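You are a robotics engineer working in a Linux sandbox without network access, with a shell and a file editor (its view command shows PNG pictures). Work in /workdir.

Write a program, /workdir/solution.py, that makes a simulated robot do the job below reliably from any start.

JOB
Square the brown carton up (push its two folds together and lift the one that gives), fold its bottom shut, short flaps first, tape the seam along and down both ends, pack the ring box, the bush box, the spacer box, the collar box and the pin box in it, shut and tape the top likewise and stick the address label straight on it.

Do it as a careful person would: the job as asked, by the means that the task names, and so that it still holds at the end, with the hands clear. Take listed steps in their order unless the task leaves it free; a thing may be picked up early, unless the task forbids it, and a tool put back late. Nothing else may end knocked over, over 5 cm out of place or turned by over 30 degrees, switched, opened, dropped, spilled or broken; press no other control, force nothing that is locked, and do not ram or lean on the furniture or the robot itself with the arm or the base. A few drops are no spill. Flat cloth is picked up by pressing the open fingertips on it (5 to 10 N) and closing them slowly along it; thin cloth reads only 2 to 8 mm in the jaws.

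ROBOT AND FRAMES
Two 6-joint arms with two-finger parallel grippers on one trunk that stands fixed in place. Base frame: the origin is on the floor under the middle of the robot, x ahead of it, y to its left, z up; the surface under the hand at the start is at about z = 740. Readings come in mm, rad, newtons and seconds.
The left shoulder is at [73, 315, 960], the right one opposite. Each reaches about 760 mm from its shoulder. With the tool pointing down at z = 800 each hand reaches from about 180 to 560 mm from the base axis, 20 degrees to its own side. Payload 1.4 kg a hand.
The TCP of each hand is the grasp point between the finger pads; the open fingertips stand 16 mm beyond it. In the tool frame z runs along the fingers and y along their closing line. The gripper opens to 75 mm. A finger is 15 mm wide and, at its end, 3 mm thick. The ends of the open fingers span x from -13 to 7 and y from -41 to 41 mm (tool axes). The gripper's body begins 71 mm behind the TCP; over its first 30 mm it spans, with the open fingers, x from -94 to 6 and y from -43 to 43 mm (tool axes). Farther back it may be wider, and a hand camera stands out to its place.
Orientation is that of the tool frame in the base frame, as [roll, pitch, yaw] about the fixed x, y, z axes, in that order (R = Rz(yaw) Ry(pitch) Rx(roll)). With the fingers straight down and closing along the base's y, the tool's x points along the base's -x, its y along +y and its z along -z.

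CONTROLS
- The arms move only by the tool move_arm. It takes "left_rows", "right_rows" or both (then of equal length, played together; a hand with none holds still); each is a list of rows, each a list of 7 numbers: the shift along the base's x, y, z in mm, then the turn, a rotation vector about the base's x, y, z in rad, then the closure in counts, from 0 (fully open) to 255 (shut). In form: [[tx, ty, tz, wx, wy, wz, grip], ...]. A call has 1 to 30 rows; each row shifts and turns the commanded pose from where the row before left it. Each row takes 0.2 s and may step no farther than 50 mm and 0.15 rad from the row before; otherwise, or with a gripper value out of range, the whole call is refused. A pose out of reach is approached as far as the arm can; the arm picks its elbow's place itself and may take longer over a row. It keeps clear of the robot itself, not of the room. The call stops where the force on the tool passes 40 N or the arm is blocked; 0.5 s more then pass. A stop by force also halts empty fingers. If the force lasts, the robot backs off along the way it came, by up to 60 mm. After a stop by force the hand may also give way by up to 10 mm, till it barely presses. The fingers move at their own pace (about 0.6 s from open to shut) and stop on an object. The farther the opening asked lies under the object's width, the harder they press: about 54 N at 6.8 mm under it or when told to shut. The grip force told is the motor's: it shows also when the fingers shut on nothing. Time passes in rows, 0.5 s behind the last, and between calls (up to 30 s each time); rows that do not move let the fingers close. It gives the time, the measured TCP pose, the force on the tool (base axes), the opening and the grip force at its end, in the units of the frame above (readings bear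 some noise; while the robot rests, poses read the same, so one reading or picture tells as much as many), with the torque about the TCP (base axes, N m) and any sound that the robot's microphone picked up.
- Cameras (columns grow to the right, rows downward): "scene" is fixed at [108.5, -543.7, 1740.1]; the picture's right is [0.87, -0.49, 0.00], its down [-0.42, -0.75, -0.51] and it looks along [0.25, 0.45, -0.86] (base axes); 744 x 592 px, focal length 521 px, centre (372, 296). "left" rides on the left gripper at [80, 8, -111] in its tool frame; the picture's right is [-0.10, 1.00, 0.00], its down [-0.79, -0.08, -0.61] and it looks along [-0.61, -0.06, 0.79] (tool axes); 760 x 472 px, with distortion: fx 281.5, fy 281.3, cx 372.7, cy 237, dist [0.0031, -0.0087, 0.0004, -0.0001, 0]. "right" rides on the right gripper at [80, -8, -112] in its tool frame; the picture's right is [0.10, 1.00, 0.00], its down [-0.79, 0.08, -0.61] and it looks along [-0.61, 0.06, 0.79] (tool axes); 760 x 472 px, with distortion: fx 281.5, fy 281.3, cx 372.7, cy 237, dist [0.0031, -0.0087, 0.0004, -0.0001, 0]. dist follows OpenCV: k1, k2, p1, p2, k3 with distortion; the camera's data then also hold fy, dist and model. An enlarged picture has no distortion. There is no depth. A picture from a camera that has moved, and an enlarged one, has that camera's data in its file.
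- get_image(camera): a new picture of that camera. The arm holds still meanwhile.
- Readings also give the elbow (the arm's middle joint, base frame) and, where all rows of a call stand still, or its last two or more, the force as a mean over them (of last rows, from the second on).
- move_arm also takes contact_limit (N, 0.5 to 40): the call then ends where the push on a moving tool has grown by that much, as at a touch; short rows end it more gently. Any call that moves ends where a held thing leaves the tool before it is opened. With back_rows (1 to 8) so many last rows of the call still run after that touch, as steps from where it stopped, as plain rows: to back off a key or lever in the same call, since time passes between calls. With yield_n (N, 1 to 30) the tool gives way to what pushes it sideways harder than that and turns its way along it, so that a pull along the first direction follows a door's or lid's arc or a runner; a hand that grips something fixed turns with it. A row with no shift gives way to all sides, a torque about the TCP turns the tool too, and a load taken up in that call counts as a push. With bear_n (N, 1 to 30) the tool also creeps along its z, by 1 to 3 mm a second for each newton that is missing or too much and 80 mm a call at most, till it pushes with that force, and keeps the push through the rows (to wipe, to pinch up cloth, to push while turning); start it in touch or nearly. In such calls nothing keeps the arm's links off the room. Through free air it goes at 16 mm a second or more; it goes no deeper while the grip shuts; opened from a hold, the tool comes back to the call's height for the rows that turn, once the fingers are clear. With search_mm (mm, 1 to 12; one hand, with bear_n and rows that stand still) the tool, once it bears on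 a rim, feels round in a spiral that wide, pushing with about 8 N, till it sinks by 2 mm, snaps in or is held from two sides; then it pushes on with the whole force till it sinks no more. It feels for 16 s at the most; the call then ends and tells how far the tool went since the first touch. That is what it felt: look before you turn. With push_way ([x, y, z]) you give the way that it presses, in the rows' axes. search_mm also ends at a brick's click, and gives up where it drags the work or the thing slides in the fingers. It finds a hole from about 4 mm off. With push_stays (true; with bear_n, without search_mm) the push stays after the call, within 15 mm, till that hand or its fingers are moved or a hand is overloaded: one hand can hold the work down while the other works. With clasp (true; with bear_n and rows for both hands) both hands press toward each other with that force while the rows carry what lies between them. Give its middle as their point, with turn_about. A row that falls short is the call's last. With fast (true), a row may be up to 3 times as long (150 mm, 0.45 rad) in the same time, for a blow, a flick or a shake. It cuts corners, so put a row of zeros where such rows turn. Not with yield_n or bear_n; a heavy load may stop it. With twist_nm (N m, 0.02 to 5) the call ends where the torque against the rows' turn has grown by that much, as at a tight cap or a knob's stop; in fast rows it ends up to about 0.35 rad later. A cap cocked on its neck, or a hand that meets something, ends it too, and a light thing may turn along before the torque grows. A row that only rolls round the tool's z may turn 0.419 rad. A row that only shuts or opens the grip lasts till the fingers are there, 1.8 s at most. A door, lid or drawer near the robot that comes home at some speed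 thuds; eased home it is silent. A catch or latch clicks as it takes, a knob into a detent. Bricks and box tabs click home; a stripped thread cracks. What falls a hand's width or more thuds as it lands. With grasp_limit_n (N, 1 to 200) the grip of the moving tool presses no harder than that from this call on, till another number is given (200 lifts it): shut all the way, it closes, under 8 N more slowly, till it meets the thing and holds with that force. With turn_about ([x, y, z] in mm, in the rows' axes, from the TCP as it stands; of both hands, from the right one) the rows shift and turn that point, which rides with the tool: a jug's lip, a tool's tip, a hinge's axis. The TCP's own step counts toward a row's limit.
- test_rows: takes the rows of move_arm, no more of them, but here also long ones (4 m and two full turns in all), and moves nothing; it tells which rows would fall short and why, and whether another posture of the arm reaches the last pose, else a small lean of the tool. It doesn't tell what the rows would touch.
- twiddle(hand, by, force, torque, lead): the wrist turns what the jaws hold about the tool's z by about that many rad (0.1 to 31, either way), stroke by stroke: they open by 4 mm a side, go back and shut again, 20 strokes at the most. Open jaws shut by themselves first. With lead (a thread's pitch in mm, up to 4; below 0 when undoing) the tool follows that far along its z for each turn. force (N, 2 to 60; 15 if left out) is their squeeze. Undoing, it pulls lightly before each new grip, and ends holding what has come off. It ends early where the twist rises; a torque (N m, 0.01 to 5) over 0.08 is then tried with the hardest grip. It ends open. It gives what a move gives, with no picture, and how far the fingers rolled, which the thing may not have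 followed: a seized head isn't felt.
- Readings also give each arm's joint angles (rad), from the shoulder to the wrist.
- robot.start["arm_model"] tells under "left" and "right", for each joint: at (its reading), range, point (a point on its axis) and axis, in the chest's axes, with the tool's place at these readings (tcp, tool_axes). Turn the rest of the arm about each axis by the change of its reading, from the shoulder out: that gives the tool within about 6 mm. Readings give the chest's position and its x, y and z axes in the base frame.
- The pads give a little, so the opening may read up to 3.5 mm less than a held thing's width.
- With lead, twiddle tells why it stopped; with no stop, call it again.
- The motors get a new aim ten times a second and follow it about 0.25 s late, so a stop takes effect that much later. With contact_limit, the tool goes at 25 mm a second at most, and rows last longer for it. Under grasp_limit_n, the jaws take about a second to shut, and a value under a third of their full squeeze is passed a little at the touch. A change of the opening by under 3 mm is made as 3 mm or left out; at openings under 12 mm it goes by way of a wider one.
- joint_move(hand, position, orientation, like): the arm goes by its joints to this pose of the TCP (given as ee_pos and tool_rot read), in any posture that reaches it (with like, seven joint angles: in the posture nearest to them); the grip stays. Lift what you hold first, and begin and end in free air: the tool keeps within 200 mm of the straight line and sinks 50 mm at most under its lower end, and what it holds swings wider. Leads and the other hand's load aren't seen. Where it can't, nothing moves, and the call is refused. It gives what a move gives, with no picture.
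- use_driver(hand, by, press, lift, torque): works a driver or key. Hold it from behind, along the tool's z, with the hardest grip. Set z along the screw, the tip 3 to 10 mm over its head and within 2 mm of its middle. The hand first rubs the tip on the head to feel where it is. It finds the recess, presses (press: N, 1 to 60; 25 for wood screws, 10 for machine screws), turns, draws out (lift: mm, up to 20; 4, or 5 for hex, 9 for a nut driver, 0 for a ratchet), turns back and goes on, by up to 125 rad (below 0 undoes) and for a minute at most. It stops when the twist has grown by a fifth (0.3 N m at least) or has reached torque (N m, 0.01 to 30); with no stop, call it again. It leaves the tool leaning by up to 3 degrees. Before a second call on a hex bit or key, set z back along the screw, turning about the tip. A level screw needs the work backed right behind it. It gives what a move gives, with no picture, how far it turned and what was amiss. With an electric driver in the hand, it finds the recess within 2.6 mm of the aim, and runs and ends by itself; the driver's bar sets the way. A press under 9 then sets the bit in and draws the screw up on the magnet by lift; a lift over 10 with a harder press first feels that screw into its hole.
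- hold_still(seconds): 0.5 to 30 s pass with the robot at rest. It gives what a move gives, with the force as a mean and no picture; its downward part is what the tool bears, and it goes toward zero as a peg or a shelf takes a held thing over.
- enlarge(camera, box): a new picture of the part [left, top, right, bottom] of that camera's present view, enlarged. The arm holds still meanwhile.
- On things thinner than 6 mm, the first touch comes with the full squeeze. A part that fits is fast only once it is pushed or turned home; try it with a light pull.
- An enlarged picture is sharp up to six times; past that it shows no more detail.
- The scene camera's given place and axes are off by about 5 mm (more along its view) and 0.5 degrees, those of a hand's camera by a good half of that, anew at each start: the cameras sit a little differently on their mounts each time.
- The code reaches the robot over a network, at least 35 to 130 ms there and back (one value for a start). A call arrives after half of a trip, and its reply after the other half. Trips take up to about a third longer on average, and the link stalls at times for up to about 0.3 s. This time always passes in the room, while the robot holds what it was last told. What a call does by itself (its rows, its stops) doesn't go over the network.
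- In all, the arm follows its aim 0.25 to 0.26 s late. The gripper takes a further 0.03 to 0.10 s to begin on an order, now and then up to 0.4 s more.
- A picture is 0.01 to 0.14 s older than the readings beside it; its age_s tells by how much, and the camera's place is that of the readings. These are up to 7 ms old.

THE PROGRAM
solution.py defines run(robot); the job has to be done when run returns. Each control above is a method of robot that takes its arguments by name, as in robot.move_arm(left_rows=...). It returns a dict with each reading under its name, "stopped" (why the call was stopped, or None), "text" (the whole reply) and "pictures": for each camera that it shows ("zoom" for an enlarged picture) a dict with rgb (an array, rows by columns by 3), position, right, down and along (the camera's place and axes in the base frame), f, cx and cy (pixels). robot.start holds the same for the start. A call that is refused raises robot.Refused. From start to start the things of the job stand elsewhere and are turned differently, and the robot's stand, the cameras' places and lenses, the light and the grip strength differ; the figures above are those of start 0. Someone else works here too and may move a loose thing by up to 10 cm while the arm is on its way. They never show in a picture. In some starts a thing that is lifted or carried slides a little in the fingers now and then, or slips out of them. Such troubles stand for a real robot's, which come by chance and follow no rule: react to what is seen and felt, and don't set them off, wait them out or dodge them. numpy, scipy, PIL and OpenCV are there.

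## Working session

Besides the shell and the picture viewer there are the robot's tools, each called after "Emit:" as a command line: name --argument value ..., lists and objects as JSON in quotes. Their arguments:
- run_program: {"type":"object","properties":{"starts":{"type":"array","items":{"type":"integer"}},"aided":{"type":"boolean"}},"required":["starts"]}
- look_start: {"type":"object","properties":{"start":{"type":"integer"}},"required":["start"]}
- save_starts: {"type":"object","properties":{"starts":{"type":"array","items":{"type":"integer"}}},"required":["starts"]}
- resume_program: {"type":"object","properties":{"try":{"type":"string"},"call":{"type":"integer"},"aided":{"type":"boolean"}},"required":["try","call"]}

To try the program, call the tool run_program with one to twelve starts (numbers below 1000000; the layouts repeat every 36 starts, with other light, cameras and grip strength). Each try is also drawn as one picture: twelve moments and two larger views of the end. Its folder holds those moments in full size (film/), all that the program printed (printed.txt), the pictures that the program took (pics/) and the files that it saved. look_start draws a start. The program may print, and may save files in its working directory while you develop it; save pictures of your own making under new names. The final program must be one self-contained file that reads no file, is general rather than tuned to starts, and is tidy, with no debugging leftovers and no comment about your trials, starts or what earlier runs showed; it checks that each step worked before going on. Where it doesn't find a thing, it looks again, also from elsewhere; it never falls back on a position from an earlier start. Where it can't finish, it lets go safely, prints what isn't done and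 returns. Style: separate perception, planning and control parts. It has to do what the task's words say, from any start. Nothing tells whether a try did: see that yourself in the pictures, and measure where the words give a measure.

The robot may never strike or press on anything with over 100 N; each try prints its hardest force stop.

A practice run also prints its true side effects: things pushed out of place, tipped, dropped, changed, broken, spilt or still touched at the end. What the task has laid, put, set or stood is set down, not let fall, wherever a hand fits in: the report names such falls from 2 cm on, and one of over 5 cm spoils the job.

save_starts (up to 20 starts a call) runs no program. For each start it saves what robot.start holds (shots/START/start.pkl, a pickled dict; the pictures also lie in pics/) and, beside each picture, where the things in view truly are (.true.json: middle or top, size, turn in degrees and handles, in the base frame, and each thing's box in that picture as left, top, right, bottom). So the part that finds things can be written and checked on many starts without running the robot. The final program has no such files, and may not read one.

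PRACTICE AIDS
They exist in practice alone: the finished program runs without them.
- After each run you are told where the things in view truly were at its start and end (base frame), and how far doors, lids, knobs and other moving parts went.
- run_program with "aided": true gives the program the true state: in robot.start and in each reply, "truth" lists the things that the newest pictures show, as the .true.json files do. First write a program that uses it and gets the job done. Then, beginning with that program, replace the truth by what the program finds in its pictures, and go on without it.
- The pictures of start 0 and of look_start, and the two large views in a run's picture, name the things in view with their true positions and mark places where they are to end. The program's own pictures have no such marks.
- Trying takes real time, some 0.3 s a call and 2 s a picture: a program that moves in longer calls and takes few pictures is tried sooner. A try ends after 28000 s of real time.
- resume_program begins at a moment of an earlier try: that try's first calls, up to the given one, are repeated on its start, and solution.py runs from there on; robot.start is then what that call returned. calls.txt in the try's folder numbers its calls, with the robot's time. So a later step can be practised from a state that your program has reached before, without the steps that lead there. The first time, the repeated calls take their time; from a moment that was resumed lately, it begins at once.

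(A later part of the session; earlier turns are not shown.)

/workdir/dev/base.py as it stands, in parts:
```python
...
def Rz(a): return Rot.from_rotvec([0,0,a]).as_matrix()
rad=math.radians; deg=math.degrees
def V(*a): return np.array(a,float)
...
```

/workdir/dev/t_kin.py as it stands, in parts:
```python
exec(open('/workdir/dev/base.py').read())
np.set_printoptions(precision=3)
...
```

Emit:
run_program --starts '[3]' --aided true

```text
start 3: the program ran to its end; ended at 14 s after 17 calls; force stops 0; side effects: none; picture: runs/004_start3/film.png
truly, at the start (base frame, mm): brown carton middle [452.0, 58.0, 742.0], turned -109.0 degrees; ring box middle [296.0, 328.0, 760.0], turned -103.0 degrees; brown carton inside top [409.0, 72.0, 828.0], turned -109.0 degrees; bush box middle [402.0, 366.0, 757.0], turned -157.0 degrees; spacer box middle [441.0, 271.0, 755.0], turned 80.0 degrees; collar box middle [349.0, 459.0, 756.0], turned 90.0 degrees; pin box middle [386.0, -478.0, 754.0], turned -40.0 degrees; address label middle [578.0, 368.0, 815.0], turned -96.0 degrees; red tape gun middle [422.0, -331.0, 769.0], turned -9.0 degrees; brown carton left bottom flap middle [378.0, 120.0, 749.0], turned to 0.0 degrees (shut 90.0, open 0.0); brown carton front bottom flap middle [363.0, 89.0, 742.0], turned to 0.0 degrees (shut 90.0, open 0.0); twine spool middle [560.0, -520.0, 785.0], turned -90.0 degrees; brown carton right wall middle [384.0, -136.0, 745.0], turned to 2.0 degrees (shut 90.0, open 0.0); brown carton right top flap middle [469.0, -165.0, 745.0], turned to -0.0 degrees (shut 90.0, open 0.0); brown carton right bottom flap middle [299.0, -106.0, 745.0], turned to -0.0 degrees (shut 90.0, open 0.0); brown carton left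 wall middle [463.0, 91.0, 749.0], turned to 2.0 degrees (shut 90.0, open 0.0)
truly, at the end (base frame, mm): brown carton middle [452.0, 58.0, 742.0], turned -109.0 degrees; ring box middle [296.0, 328.0, 760.0], turned -103.0 degrees; brown carton inside top [409.0, 72.0, 828.0], turned -109.0 degrees; bush box middle [402.0, 366.0, 757.0], turned -157.0 degrees; spacer box middle [441.0, 271.0, 755.0], turned 80.0 degrees; collar box middle [349.0, 459.0, 756.0], turned 90.0 degrees; pin box middle [386.0, -478.0, 754.0], turned -40.0 degrees; address label middle [578.0, 368.0, 815.0], turned -96.0 degrees; red tape gun middle [422.0, -331.0, 769.0], turned -9.0 degrees; twine spool middle [560.0, -520.0, 785.0], turned -90.0 degrees; brown carton left bottom flap middle [378.0, 120.0, 749.0], turned to 0.0 degrees (shut 90.0, open 0.0); brown carton front bottom flap middle [363.0, 89.0, 742.0], turned to 0.0 degrees (shut 90.0, open 0.0); brown carton back top flap middle [484.0, -134.0, 752.0], turned to 0.0 degrees (shut 90.0, open 0.0); brown carton right wall middle [384.0, -136.0, 745.0], turned to 2.0 degrees (shut 90.0, open 0.0); oiled paper roll middle [790.0, -400.0, 865.0], turned -90.0 degrees; brown carton left wall middle [463.0, 91.0, 749.0], turned to 2.0 degrees (shut 90.0, open 0.0)
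truly, parts that move: brown carton left bottom flap turns from 90 (shut) to 0 (open) degrees: 0 at the start, 0 to 0 on the way, 0 at the end; brown carton front bottom flap turns from 90 (shut) to 0 (open) degrees: 0 at the start, 0 to 0 on the way, 0 at the end; brown carton right wall turns from 90 (shut) to 0 (open) degrees: 2 at the start, 2 to 2 on the way, 2 at the end; brown carton right top flap turns from 90 (shut) to 0 (open) degrees: -0 at the start, -0 to -0 on the way, -0 at the end; brown carton right bottom flap turns from 90 (shut) to 0 (open) degrees: -0 at the start, -0 to -0 on the way, -0 at the end; brown carton left wall turns from 90 (shut) to 0 (open) degrees: 2 at the start, 2 to 2 on the way, 2 at the end; brown carton back top flap turns from 90 (shut) to 0 (open) degrees: 0 at the start, 0 to 0 on the way, 0 at the end; brown carton back wall turns from 90 (shut) to 0 (open) degrees: 178 at the start, 178 to 178 on the way, 178 at the end
2.0, -331.0, 769.0], 'size': [307.0, 125.0, 58.0], 'yaw': -9.0, 'tilt': 0, 'foot_top_z': [740.0, 798.0], 'handles': [[327.0, -334.0, 769.0]]}
right 4 rows; ik 0.42 err [-8.2 -2.5  1.7] [-0.1  1.1  0.7] F [-6.7, 0.5, -2.0] t 1.4 None [] real 1.6
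time_s: 1.4
left_ee_pos: [302.0, 258.1, 1021.8]
left_tool_rot: [3.131, 0.005, 3.138]
left_force: [0.2, -0.1, -0.5]
left_moment: [-0.01, -0.02, 0.0]
left_finger_gap: 74.9
left_grasp_force: 0.1
left_joint angles: [0.152, 0.07, 0.0, 1.585, 1.482, 1.581, 0.148]
left_elbow: [98.0, 294.0, 1223.0]
right_ee_pos: [393.8, -333.5, 901.7]
right_tool_rot: [-3.14, -0.019, -3.129]
right_force: [-6.7, 0.5, -2.0]
right_moment: [-0.05, 0.12, 0.1]
right_finger_gap: 74.9
right_grasp_force: 0.1
right_joint angles: [-0.084, 0.461, 0.0, 1.571, 1.129, 1.576, -0.098]
right_elbow: [197.1, -312.1, 1196.0]
right joints allow a turn about the tool's z of: [2.094, -1.92]
chest position: [0.1, -0.1, 960.1]
chest axes: [[1.0, 0.0, -0.0001], [0.0, 1.0, 0.0], [0.0001, 0.0, 1.0]]
dict_keys(['stopped', 'text', 'time_s', 'left_ee_pos', 'left_tool_rot', 'left_force', 'left_moment', 'left_finger_gap', 'left_grasp_force', 'left_joint angles', 'left_elbow', 'right_ee_pos', 'right_tool_rot', 'right_force', 'right_moment', 'right_finger_gap', 'right_grasp_force', 'right_joint angles', 'right_elbow', "right joints allow a turn about the tool's z of", 'chest position', 'chest axes', 'truth', 'pictures'])
right 1 rows; ik 0.42 err [-6.2 -1.1  1.8] [-0.2  0.7  0.2] F [-6.9, 0.3, -1.2] t 2.1 None [] real 0.8
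right 1 rows; ik 0.42 err [-6.1 -1.1  1.9] [-0.2  0.7  0.2] F [-6.7, 0.0, -0.8] t 2.9 None [] real 0.9
right 1 rows; ik 0.4 err [-2.8 -1.6 -0.9] [-0.2 -0.   0.2] F [-8.2, 0.0, -1.5] t 3.6 None [] real 0.8
right 1 rows; ik 0.42 err [-2.5 -1.5  4.1] [-0.2 -0.   0.2] F [-3.8, -0.4, 0.8] t 4.4 None [] real 0.9
right 1 rows; ik 0.33 err [-0.7 -4.   0.4] [-0.4 -1.7  0.1] F [-6.3, -1.2, -1.5] t 5.1 None [] real 1.0
taken
right 7 rows; ik 0.64 err [-2.1 -4.8  7.3] [0.  0.1 2.7] F [2.3, -0.6, 0.7] t 7.2 None [] real 1.9
taken
right 2 rows; ik 0.39 err [ 3.  -3.  -8.5] [ 0.1 -0.6  0. ] F [-2.0, -0.8, -3.5] t 8.4 None [] real 1.1
right 13 rows; ik 0.37 err [2.5 1.8 3.3] [-0.5 -0.4 -3.3] F [1.6, 0.1, 1.5] t 11.6 None [] real 3.1
right 2 rows; ik 0.61 err [-5.3  0.9  8.8] [-0.1  1.6 -0.5] F [0.2, 0.3, 0.8] t 12.5 None [] real 1.8
taken
right 2 rows; ik 0.37 err [  5.   -0.9 -11.6] [-0.6 -0.5 -0.4] F [-0.5, -0.1, -1.2] t 13.6 None [] real 1.2
total real 23.982515811920166
```

```bash
cd /workdir; ls runs; d=$(ls -d runs/*|tail -1); cat $d/printed.txt; ls $d/pics; cat $d/calls.txt
```

```text
003_start11
003_start6
003_start9
004_start3
{'name': 'red tape gun', 'centre': [422.0, -331.0, 769.0], 'size': [307.0, 125.0, 58.0], 'yaw': -9.0, 'tilt': 0, 'foot_top_z': [740.0, 798.0], 'handles': [[327.0, -334.0, 769.0]]}
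right 4 rows; ik 0.42 err [-8.2 -2.5  1.7] [-0.1  1.1  0.7] F [-6.7, 0.5, -2.0] t 1.4 None [] real 1.6
time_s: 1.4
left_ee_pos: [302.0, 258.1, 1021.8]
left_tool_rot: [3.131, 0.005, 3.138]
left_force: [0.2, -0.1, -0.5]
left_moment: [-0.01, -0.02, 0.0]
left_finger_gap: 74.9
left_grasp_force: 0.1
left_joint angles: [0.152, 0.07, 0.0, 1.585, 1.482, 1.581, 0.148]
left_elbow: [98.0, 294.0, 1223.0]
right_ee_pos: [393.8, -333.5, 901.7]
right_tool_rot: [-3.14, -0.019, -3.129]
right_force: [-6.7, 0.5, -2.0]
right_moment: [-0.05, 0.12, 0.1]
right_finger_gap: 74.9
right_grasp_force: 0.1
right_joint angles: [-0.084, 0.461, 0.0, 1.571, 1.129, 1.576, -0.098]
right_elbow: [197.1, -312.1, 1196.0]
right joints allow a turn about the tool's z of: [2.094, -1.92]
chest position: [0.1, -0.1, 960.1]
chest axes: [[1.0, 0.0, -0.0001], [0.0, 1.0, 0.0], [0.0001, 0.0, 1.0]]
dict_keys(['stopped', 'text', 'time_s', 'left_ee_pos', 'left_tool_rot', 'left_force', 'left_moment', 'left_finger_gap', 'left_grasp_force', 'left_joint angles', 'left_elbow', 'right_ee_pos', 'right_tool_rot', 'right_force', 'right_moment', 'right_finger_gap', 'right_grasp_force', 'right_joint angles', 'right_elbow', "right joints allow a turn about the tool's z of", 'chest position', 'chest axes', 'truth', 'pictures'])
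right 1 rows; ik 0.42 err [-6.2 -1.1  1.8] [-0.2  0.7  0.2] F [-6.9, 0.3, -1.2] t 2.1 None [] real 0.8
right 1 rows; ik 0.42 err [-6.1 -1.1  1.9] [-0.2  0.7  0.2] F [-6.7, 0.0, -0.8] t 2.9 None [] real 0.9
right 1 rows; ik 0.4 err [-2.8 -1.6 -0.9] [-0.2 -0.   0.2] F [-8.2, 0.0, -1.5] t 3.6 None [] real 0.8
right 1 rows; ik 0.42 err [-2.5 -1.5  4.1] [-0.2 -0.   0.2] F [-3.8, -0.4, 0.8] t 4.4 None [] real 0.9
right 1 rows; ik 0.33 err [-0.7 -4.   0.4] [-0.4 -1.7  0.1] F [-6.3, -1.2, -1.5] t 5.1 None [] real 1.0
taken
right 7 rows; ik 0.64 err [-2.1 -4.8  7.3] [0.  0.1 2.7] F [2.3, -0.6, 0.7] t 7.2 None [] real 1.9
taken
right 2 rows; ik 0.39 err [ 3.  -3.  -8.5] [ 0.1 -0.6  0. ] F [-2.0, -0.8, -3.5] t 8.4 None [] real 1.1
right 13 rows; ik 0.37 err [2.5 1.8 3.3] [-0.5 -0.4 -3.3] F [1.6, 0.1, 1.5] t 11.6 None [] real 3.1
right 2 rows; ik 0.61 err [-5.3  0.9  8.8] [-0.1  1.6 -0.5] F [0.2, 0.3, 0.8] t 12.5 None [] real 1.8
taken
right 2 rows; ik 0.37 err [  5.   -0.9 -11.6] [-0.6 -0.5 -0.4] F [-0.5, -0.1, -1.2] t 13.6 None [] real 1.2
total real 23.982515811920166
000_left.json
000_left.png
000_right.json
000_right.png
000_scene.json
000_scene.png
008_right.json
008_right.png
009_zoom.json
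009_zoom.png
011_right.json
011_right.png
012_zoom.json
012_zoom.png
017_right.json
017_right.png
018_zoom.json
018_zoom.png
1 1.4 s move_arm
2 2.1 s move_arm
3 2.9 s move_arm
4 3.6 s move_arm
5 4.4 s move_arm
6 5.1 s move_arm
7 5.2 s get_image
8 5.2 s enlarge
9 7.2 s move_arm
10 7.3 s get_image
11 7.3 s enlarge
12 8.4 s move_arm
13 11.6 s move_arm
14 12.5 s move_arm
15 12.6 s get_image
16 12.6 s enlarge
17 13.6 s move_arm
```

```bash
cd /workdir; cat > dev/mont.py <<'E'
import sys,glob,os
from PIL import Image,ImageDraw
def mont(fs,out,cols=3,w=None):
    ims=[Image.open(f).convert('RGB') for f in fs]
    w=w or 760
    ims=[im.resize((w,int(im.height*w/im.width)),Image.LANCZOS) if im.width!=w else im for im in ims]
    rows=[ims[i:i+cols] for i in range(0,len(ims),cols)]
    H=[max(i.height for i in r) for r in rows]
    W=Image.new('RGB',(cols*w,sum(H))); y=0;k=0
    for r,h in zip(rows,H):
        for i,im in enumerate(r):
            ImageDraw.Draw(im).text((4,2),os.path.basename(fs[k]),fill=(255,255,0)); k+=1
            W.paste(im,(i*w,y))
        y+=h
    W.save(out)
if __name__=='__main__':
    # mont.py run pattern cols w
    run=sys.argv[1]
    d=sorted(glob.glob('/workdir/runs/*'),key=os.path.getmtime)[-1] if run=='-' else glob.glob(f'/workdir/runs/{run}*')[0]
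    fs=[]
    for pat in sys.argv[2].split(','): fs+=sorted(glob.glob(f'{d}/pics/{pat}.png'))
    fs=[f for f in fs if '/000_' not in f] or fs
    mont(fs,'/workdir/view/m.png',int(sys.argv[3]) if len(sys.argv)>3 else 3,int(sys.argv[4]) if len(sys.argv)>4 else 660)
    print(d,len(fs))
E
python3 dev/mont.py - '*right,*zoom' 3 660
```

```text
/workdir/runs/004_start3 6
```

View /workdir/view/m.png

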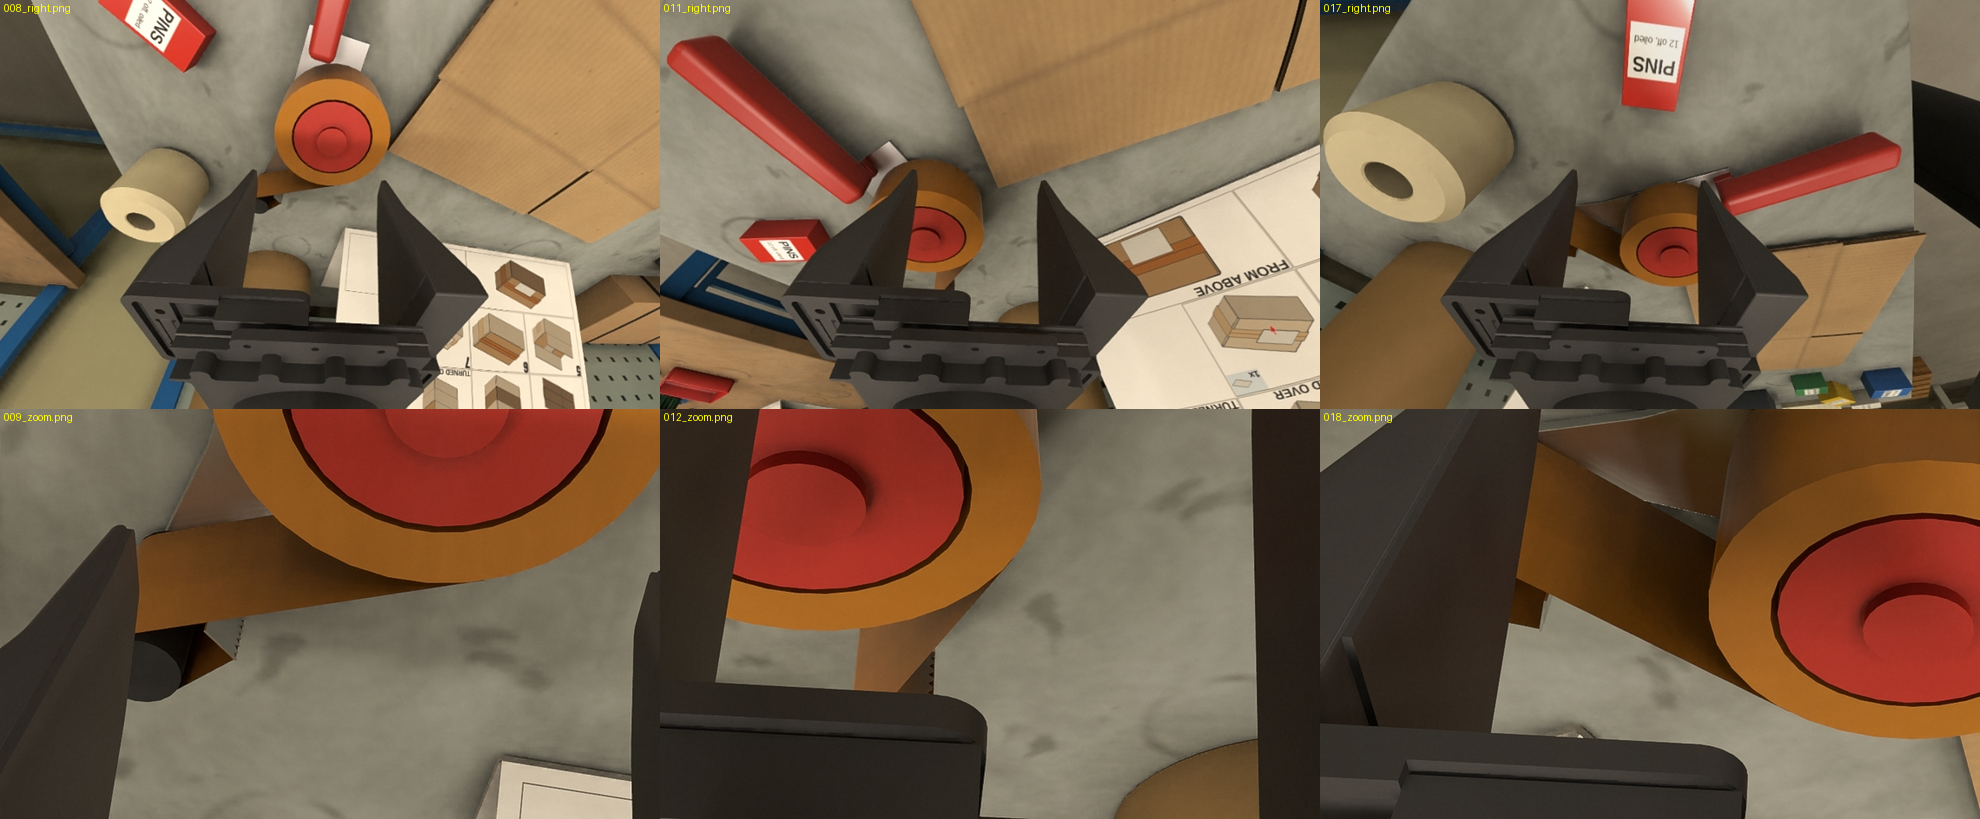

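```bash
cd /workdir; cat > dev/e2.py <<'E'
def proj(p,X):
    d=np.array(X,float)-p['position']
    z=d@p['along']
    return p['cx']+p['f']*(d@p['right'])/z, p['cy']+p['f']*(d@p['down'])/z, z
def run(robot):
    p=robot.start['pictures']['scene']
    T={t['name']:t for t in robot.start['truth']}
    pickle.dump(T,open('T.pkl','wb'))
    g=np.array(T['red tape gun']['centre']);Rg=Rz(rad(T['red tape gun']['yaw']))
    p0=np.array(robot.start['right_ee_pos'])
    robot.move_arm(right_rows=[list((V(150,-600,1000)-p0)/8)+[0,0,-0.1,0]]*8)
    def zoom(X,r):
        u,v,z=proj(p,X); h=r*p['f']/z
        try:
            o=robot.enlarge(camera='scene',box=[int(max(0,u-h*1.25)),int(max(0,v-h)),int(min(744,u+h*1.25)),int(min(592,v+h))])
        except robot.Refused as e: print(e)
    zoom(g+Rg@V(120,-20,0),60)
    zoom(g,170)
E
cat dev/base.py dev/e2.py > solution.py
```

```text
(no output)
```

Emit:
run_program --starts '[6,24,26]' --aided true

```text
start 6: the program ran to its end; ended at 2 s after 3 calls; force stops 0; side effects: none; picture: runs/005_start6/film.png
truly, at the start (base frame, mm): brown carton middle [502.0, 14.0, 742.0], turned -88.0 degrees; ring box middle [533.0, 234.0, 760.0], turned -174.0 degrees; brown carton inside top [457.0, 13.0, 828.0], turned -88.0 degrees; bush box middle [364.0, 417.0, 757.0], turned -82.0 degrees; spacer box middle [357.0, 302.0, 755.0], turned 174.0 degrees; collar box middle [513.0, 358.0, 756.0], turned 44.0 degrees; pin box middle [321.0, -524.0, 754.0], turned 103.0 degrees; address label middle [632.0, 310.0, 815.0], turned -103.0 degrees; red tape gun middle [484.0, -373.0, 769.0], turned -3.0 degrees; brown carton right bottom flap middle [417.0, -193.0, 745.0], turned to -0.0 degrees (shut 90.0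, open 0.0); brown carton back bottom flap middle [412.0, -158.0, 752.0], turned to 0.0 degrees (shut 90.0, open 0.0); delivery note pad middle [530.0, 470.0, 746.0], turned -93.0 degrees; twine spool middle [610.0, -570.0, 785.0], turned -90.0 degrees; brown carton back wall middle [506.0, -156.0, 752.0], turned to 178.0 degrees (shut 90.0, open 0.0); brown carton right top flap middle [597.0, -188.0, 745.0], turned to -0.0 degrees (shut 90.0, open 0.0)
truly, at the end (base frame, mm): brown carton middle [502.0, 14.0, 742.0], turned -88.0 degrees; ring box middle [533.0, 234.0, 760.0], turned -174.0 degrees; brown carton inside top [457.0, 13.0, 828.0], turned -88.0 degrees; bush box middle [364.0, 417.0, 757.0], turned -82.0 degrees; spacer box middle [357.0, 302.0, 755.0], turned 174.0 degrees; collar box middle [513.0, 358.0, 756.0], turned 44.0 degrees; pin box middle [321.0, -524.0, 754.0], turned 103.0 degrees; address label middle [632.0, 310.0, 815.0], turned -103.0 degrees; delivery note pad middle [530.0, 470.0, 746.0], turned -93.0 degrees
truly, parts that move: brown carton right bottom flap turns from 90 (shut) to 0 (open) degrees: -0 at the start, -0 to -0 on the way, -0 at the end; brown carton back bottom flap turns from 90 (shut) to 0 (open) degrees: 0 at the start, 0 to 0 on the way, 0 at the end; brown carton back wall turns from 90 (shut) to 0 (open) degrees: 178 at the start, 178 to 178 on the way, 178 at the end; brown carton right top flap turns from 90 (shut) to 0 (open) degrees: -0 at the start, -0 to -0 on the way, -0 at the end

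start 24: the program ran to its end; ended at 2 s after 3 calls; force stops 0; side effects: none; picture: runs/005_start24/film.png
truly, at the start (base frame, mm): brown carton middle [369.0, 22.0, 742.0], turned -84.0 degrees; ring box middle [276.0, 281.0, 760.0], turned -68.0 degrees; brown carton inside top [325.0, 17.0, 828.0], turned -84.0 degrees; bush box middle [248.0, 398.0, 757.0], turned 172.0 degrees; spacer box middle [376.0, 190.0, 755.0], turned -84.0 degrees; collar box middle [381.0, 283.0, 756.0], turned -27.0 degrees; pin box middle [447.0, -472.0, 754.0], turned 65.0 degrees; address label middle [530.0, 292.0, 815.0], turned -76.0 degrees; red tape gun middle [391.0, -326.0, 769.0], turned -8.0 degrees; brown carton left wall middle [366.0, 57.0, 749.0], turned to 2.0 degrees (shut 90.0, open 0.0); label feeder middle [555.0, 298.0, 777.0], turned -76.0 degrees; brown carton left top flap middle [455.0, 66.0, 749.0], turned to 0.0 degrees (shut 90.0, open 0.0); brown carton left bottom flap middle [276.0, 48.0, 749.0], turned to 0.0 degrees (shut 90.0, open 0.0); brown carton right bottom flap middle [300.0, -191.0, 745.0], turned to -0.0 degrees (shut 90.0, open 0.0); brown carton back bottom flap middle [293.0, -157.0, 752.0], turned to 0.0 degrees (shut 90.0, open 0.0); brown carton right wall middle [389.0, -182.0, 745.0], turned to 2.0 degrees (shut 90.0, open 0.0)
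truly, at the end (base frame, mm): brown carton middle [369.0, 22.0, 742.0], turned -84.0 degrees; ring box middle [276.0, 281.0, 760.0], turned -68.0 degrees; brown carton inside top [325.0, 17.0, 828.0], turned -84.0 degrees; bush box middle [248.0, 398.0, 757.0], turned 172.0 degrees; spacer box middle [376.0, 190.0, 755.0], turned -84.0 degrees; collar box middle [381.0, 283.0, 756.0], turned -27.0 degrees; pin box middle [447.0, -472.0, 754.0], turned 65.0 degrees; address label middle [530.0, 292.0, 815.0], turned -76.0 degrees; brown carton left wall middle [366.0, 57.0, 749.0], turned to 2.0 degrees (shut 90.0, open 0.0); label feeder middle [555.0, 298.0, 777.0], turned -76.0 degrees; brown carton left top flap middle [455.0, 66.0, 749.0], turned to 0.0 degrees (shut 90.0, open 0.0); brown carton left bottom flap middle [276.0, 48.0, 749.0], turned to 0.0 degrees (shut 90.0, open 0.0); delivery note pad middle [430.0, 470.0, 746.0], turned -93.0 degrees; brown carton front top flap middle [463.0, 31.0, 742.0], turned to 0.0 degrees (shut 90.0, open 0.0); brown carton front bottom flap middle [276.0, 13.0, 742.0], turned to 0.0 degrees (shut 90.0, open 0.0); twine spool middle [510.0, -570.0, 785.0], turned -90.0 degrees
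truly, parts that move: brown carton left wall turns from 90 (shut) to 0 (open) degrees: 2 at the start, 2 to 2 on the way, 2 at the end; brown carton left top flap turns from 90 (shut) to 0 (open) degrees: 0 at the start, 0 to 0 on the way, 0 at the end; brown carton left bottom flap turns from 90 (shut) to 0 (open) degrees: 0 at the start, 0 to 0 on the way, 0 at the end; brown carton right bottom flap turns from 90 (shut) to 0 (open) degrees: -0 at the start, -0 to -0 on the way, -0 at the end; brown carton back bottom flap turns from 90 (shut) to 0 (open) degrees: 0 at the start, 0 to 0 on the way, 0 at the end; brown carton right wall turns from 90 (shut) to 0 (open) degrees: 2 at the start, 2 to 2 on the way, 2 at the end; brown carton front top flap turns from 90 (shut) to 0 (open) degrees: 0 at the start, 0 to 0 on the way, 0 at the end; brown carton front bottom flap turns from 90 (shut) to 0 (open) degrees: 0 at the start, 0 to 0 on the way, 0 at the end

start 26: the program ran to its end; ended at 2 s after 3 calls; force stops 0; side effects: none; picture: runs/005_start26/film.png
truly, at the start (base frame, mm): brown carton middle [409.0, 63.0, 742.0], turned -63.0 degrees; ring box middle [346.0, 312.0, 760.0], turned -103.0 degrees; brown carton inside top [369.0, 42.0, 828.0], turned -63.0 degrees; bush box middle [350.0, 447.0, 757.0], turned -23.0 degrees; spacer box middle [457.0, 296.0, 755.0], turned -164.0 degrees; collar box middle [535.0, 398.0, 756.0], turned 31.0 degrees; pin box middle [446.0, -477.0, 754.0], turned -81.0 degrees; address label middle [624.0, 378.0, 815.0], turned -89.0 degrees; red tape gun middle [503.0, -276.0, 769.0], turned 5.0 degrees; brown carton right bottom flap middle [423.0, -161.0, 745.0], turned to -0.0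 degrees (shut 90.0, open 0.0); brown carton back bottom flap middle [404.0, -131.0, 752.0], turned to 0.0 degrees (shut 90.0, open 0.0); brown carton left wall middle [393.0, 94.0, 749.0], turned to 2.0 degrees (shut 90.0, open 0.0); brown carton left top flap middle [472.0, 135.0, 749.0], turned to 0.0 degrees (shut 90.0, open 0.0); brown carton left bottom flap middle [313.0, 52.0, 749.0], turned to 0.0 degrees (shut 90.0, open 0.0); twine spool middle [610.0, -520.0, 785.0], turned -90.0 degrees; brown carton front top flap middle [492.0, 106.0, 742.0], turned to 0.0 degrees (shut 90.0, open 0.0)
truly, at the end (base frame, mm): brown carton middle [409.0, 63.0, 742.0], turned -63.0 degrees; ring box middle [346.0, 312.0, 760.0], turned -103.0 degrees; brown carton inside top [369.0, 42.0, 828.0], turned -63.0 degrees; bush box middle [350.0, 447.0, 757.0], turned -23.0 degrees; spacer box middle [457.0, 296.0, 755.0], turned -164.0 degrees; collar box middle [535.0, 398.0, 756.0], turned 31.0 degrees; pin box middle [446.0, -477.0, 754.0], turned -81.0 degrees; address label middle [624.0, 378.0, 815.0], turned -89.0 degrees; brown carton left wall middle [393.0, 94.0, 749.0], turned to 2.0 degrees (shut 90.0, open 0.0); brown carton left top flap middle [472.0, 135.0, 749.0], turned to 0.0 degrees (shut 90.0, open 0.0); brown carton left bottom flap middle [313.0, 52.0, 749.0], turned to 0.0 degrees (shut 90.0, open 0.0); brown carton front top flap middle [492.0, 106.0, 742.0], turned to 0.0 degrees (shut 90.0, open 0.0); brown carton front bottom flap middle [325.0, 19.0, 742.0], turned to 0.0 degrees (shut 90.0, open 0.0); delivery note pad middle [530.0, 520.0, 746.0], turned -93.0 degrees; label feeder middle [650.0, 378.0, 777.0], turned -89.0 degrees
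truly, parts that move: brown carton right bottom flap turns from 90 (shut) to 0 (open) degrees: -0 at the start, -0 to -0 on the way, -0 at the end; brown carton back bottom flap turns from 90 (shut) to 0 (open) degrees: 0 at the start, 0 to 0 on the way, 0 at the end; brown carton left wall turns from 90 (shut) to 0 (open) degrees: 2 at the start, 2 to 2 on the way, 2 at the end; brown carton left top flap turns from 90 (shut) to 0 (open) degrees: 0 at the start, 0 to 0 on the way, 0 at the end; brown carton left bottom flap turns from 90 (shut) to 0 (open) degrees: 0 at the start, 0 to 0 on the way, 0 at the end; brown carton front top flap turns from 90 (shut) to 0 (open) degrees: 0 at the start, 0 to 0 on the way, 0 at the end; brown carton front bottom flap turns from 90 (shut) to 0 (open) degrees: 0 at the start, 0 to 0 on the way, 0 at the end
```

```bash
cd /workdir; ls runs; ls runs/005*; python3 -c "
import sys;sys.path.insert(0,'dev')
from mont import *
mont(sorted(glob.glob('/workdir/runs/005*/pics/*zoom.png'))[0::2]+sorted(glob.glob('/workdir/runs/005*/pics/*zoom.png'))[1::2],'/workdir/view/m.png',3,660)"
```

```text
003_start11
003_start6
003_start9
004_start3
005_start24
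005_start26
005_start6
runs/005_start24:
T.pkl
calls.txt
film
film.png
pics
printed.txt
solution.py

runs/005_start26:
T.pkl
calls.txt
film
film.png
pics
printed.txt
solution.py

runs/005_start6:
T.pkl
calls.txt
film
film.png
pics
printed.txt
solution.py
```

View /workdir/view/m.png

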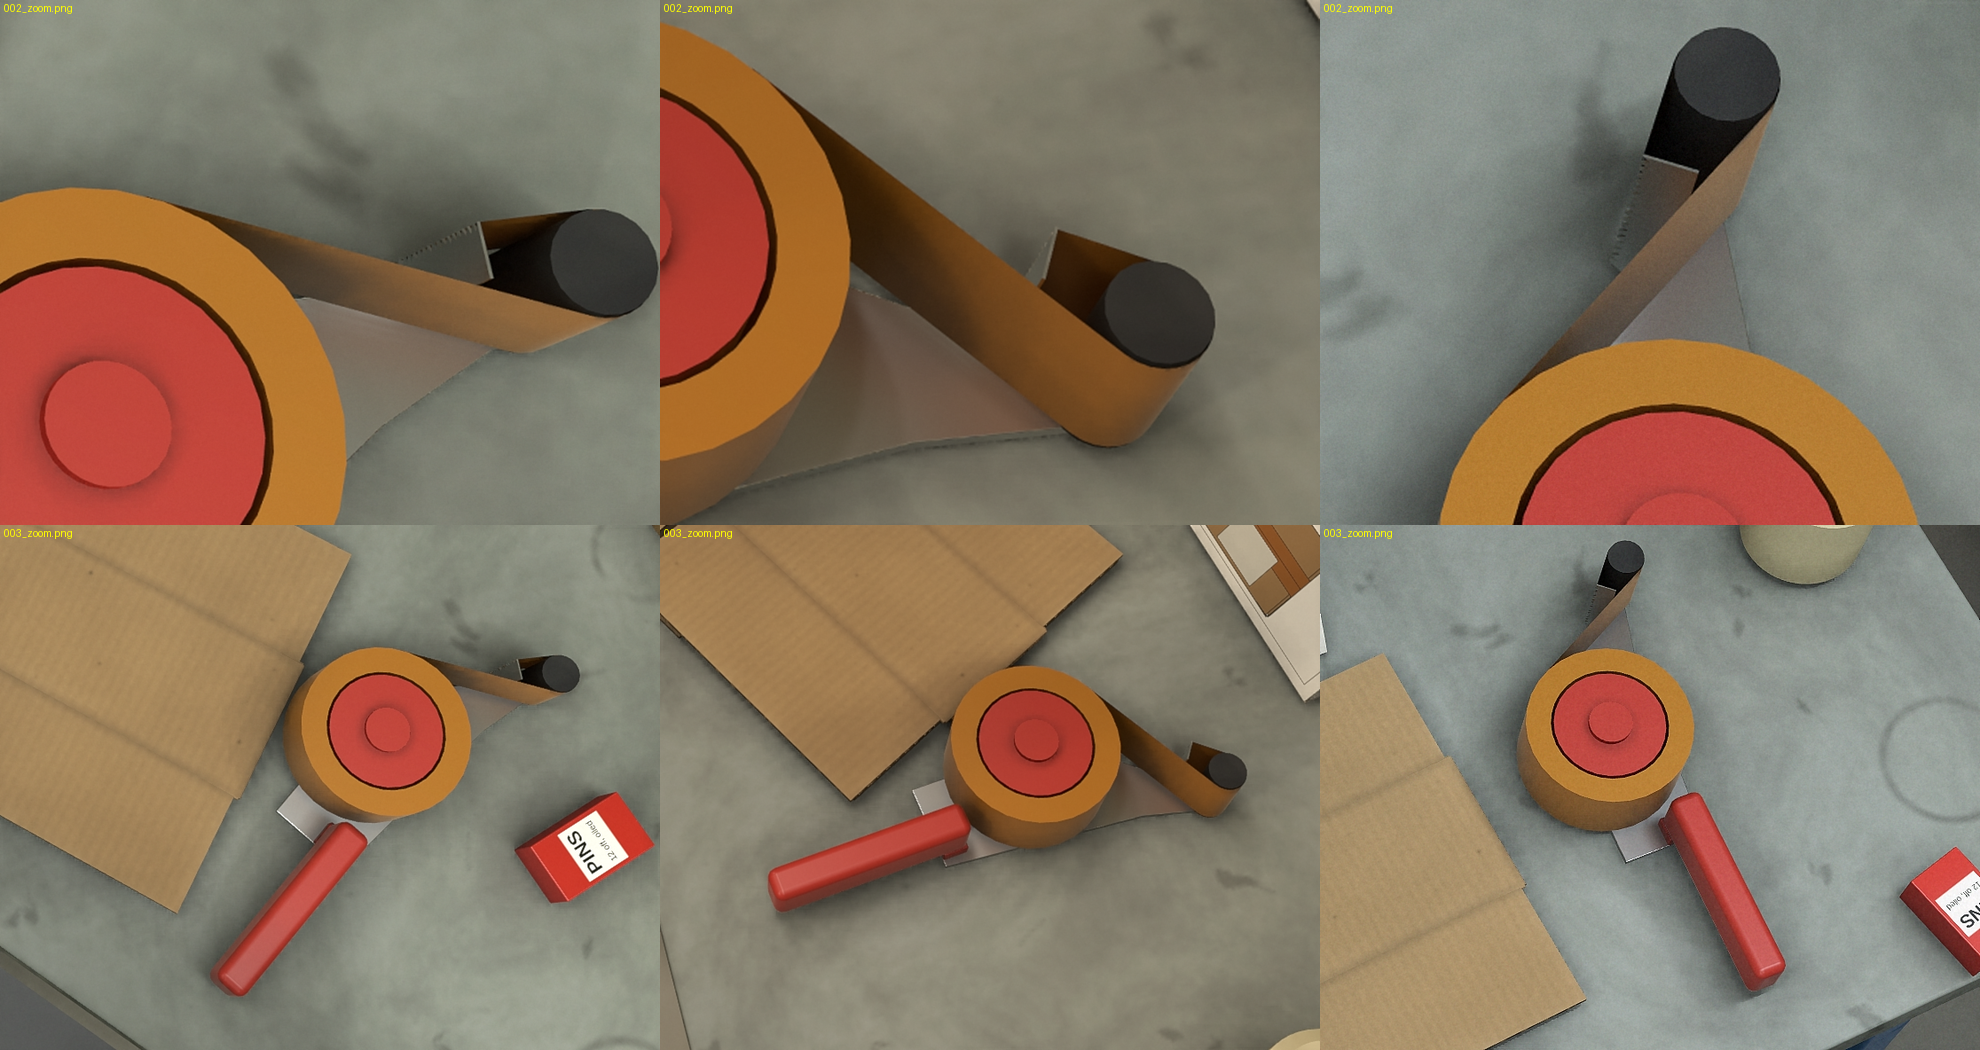

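```bash
cd /workdir; cat > dev/rect.py <<'E'
exec(open('/workdir/dev/base.py').read())
import json,glob
def loadpic(f):
    p=json.load(open(f[:-4]+'.json'))
    for k in ('position','right','down','along'): p[k]=np.array(p[k])
    p['rgb']=cv2.imread(f)[:,:,::-1].copy(); return p
def proj(p,X):
    d=np.asarray(X,float)-p['position']; z=d@p['along']
    return np.stack([p['cx']+p['f']*(d@p['right'])/z, p['cy']+p.get('fy',p['f'])*(d@p['down'])/z],-1)
def rectify(p,o,ex,ey,xr,yr,k,grid=20):
    xs=np.arange(xr[0],xr[1],1/k); ys=np.arange(yr[1],yr[0],-1/k)
    X=o+xs[None,:,None]*ex+ys[:,None,None]*ey
    uv=proj(p,X).astype(np.float32)-0.5
    im=cv2.remap(p['rgb'][:,:,::-1],uv[...,0],uv[...,1],cv2.INTER_LINEAR).copy()
    if grid:
        for x in range(int(np.ceil(xr[0]/grid))*grid,xr[1],grid):
            u=int((x-xr[0])*k); im[::3,u]=(0,255,255); cv2.putText(im,str(x),(u+2,12),0,0.4,(0,255,255))
        for y in range(int(np.ceil(yr[0]/grid))*grid+grid,yr[1],grid):
            v=int((yr[1]-y)*k); im[v,::3]=(0,255,255); cv2.putText(im,str(y),(2,v-2),0,0.4,(0,255,255))
    return im
E
cat > dev/t2.py <<'E'
exec(open('/workdir/dev/rect.py').read())
out=[]
for s in (6,24):
    T=pickle.load(open(f'/workdir/runs/005_start{s}/T.pkl','rb'))['red tape gun']
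    g=np.array(T['centre']);R=Rz(rad(T['yaw'])); print(R.T@(np.array(T['handles'][0])-g))
    p=loadpic(f'/workdir/runs/005_start{s}/pics/003_zoom.png')
    out.append(np.hstack([rectify(p,V(g[0],g[1],z),R[:,0],R[:,1],(-165,165),(-80,80),3) for z in (794,783)]))
    p=loadpic(f'/workdir/runs/005_start{s}/pics/002_zoom.png')
    out.append(np.hstack([rectify(p,V(g[0],g[1],z),R[:,0],R[:,1],(60,170),(-75,-10),9,10) for z in (794,742)]))
cv2.imwrite('/workdir/view/m.png',np.vstack(out))
E
python3 dev/t2.py
```

```text
[-93.2 -16.9   0. ]
[-93.4 -18.2   0. ]
```

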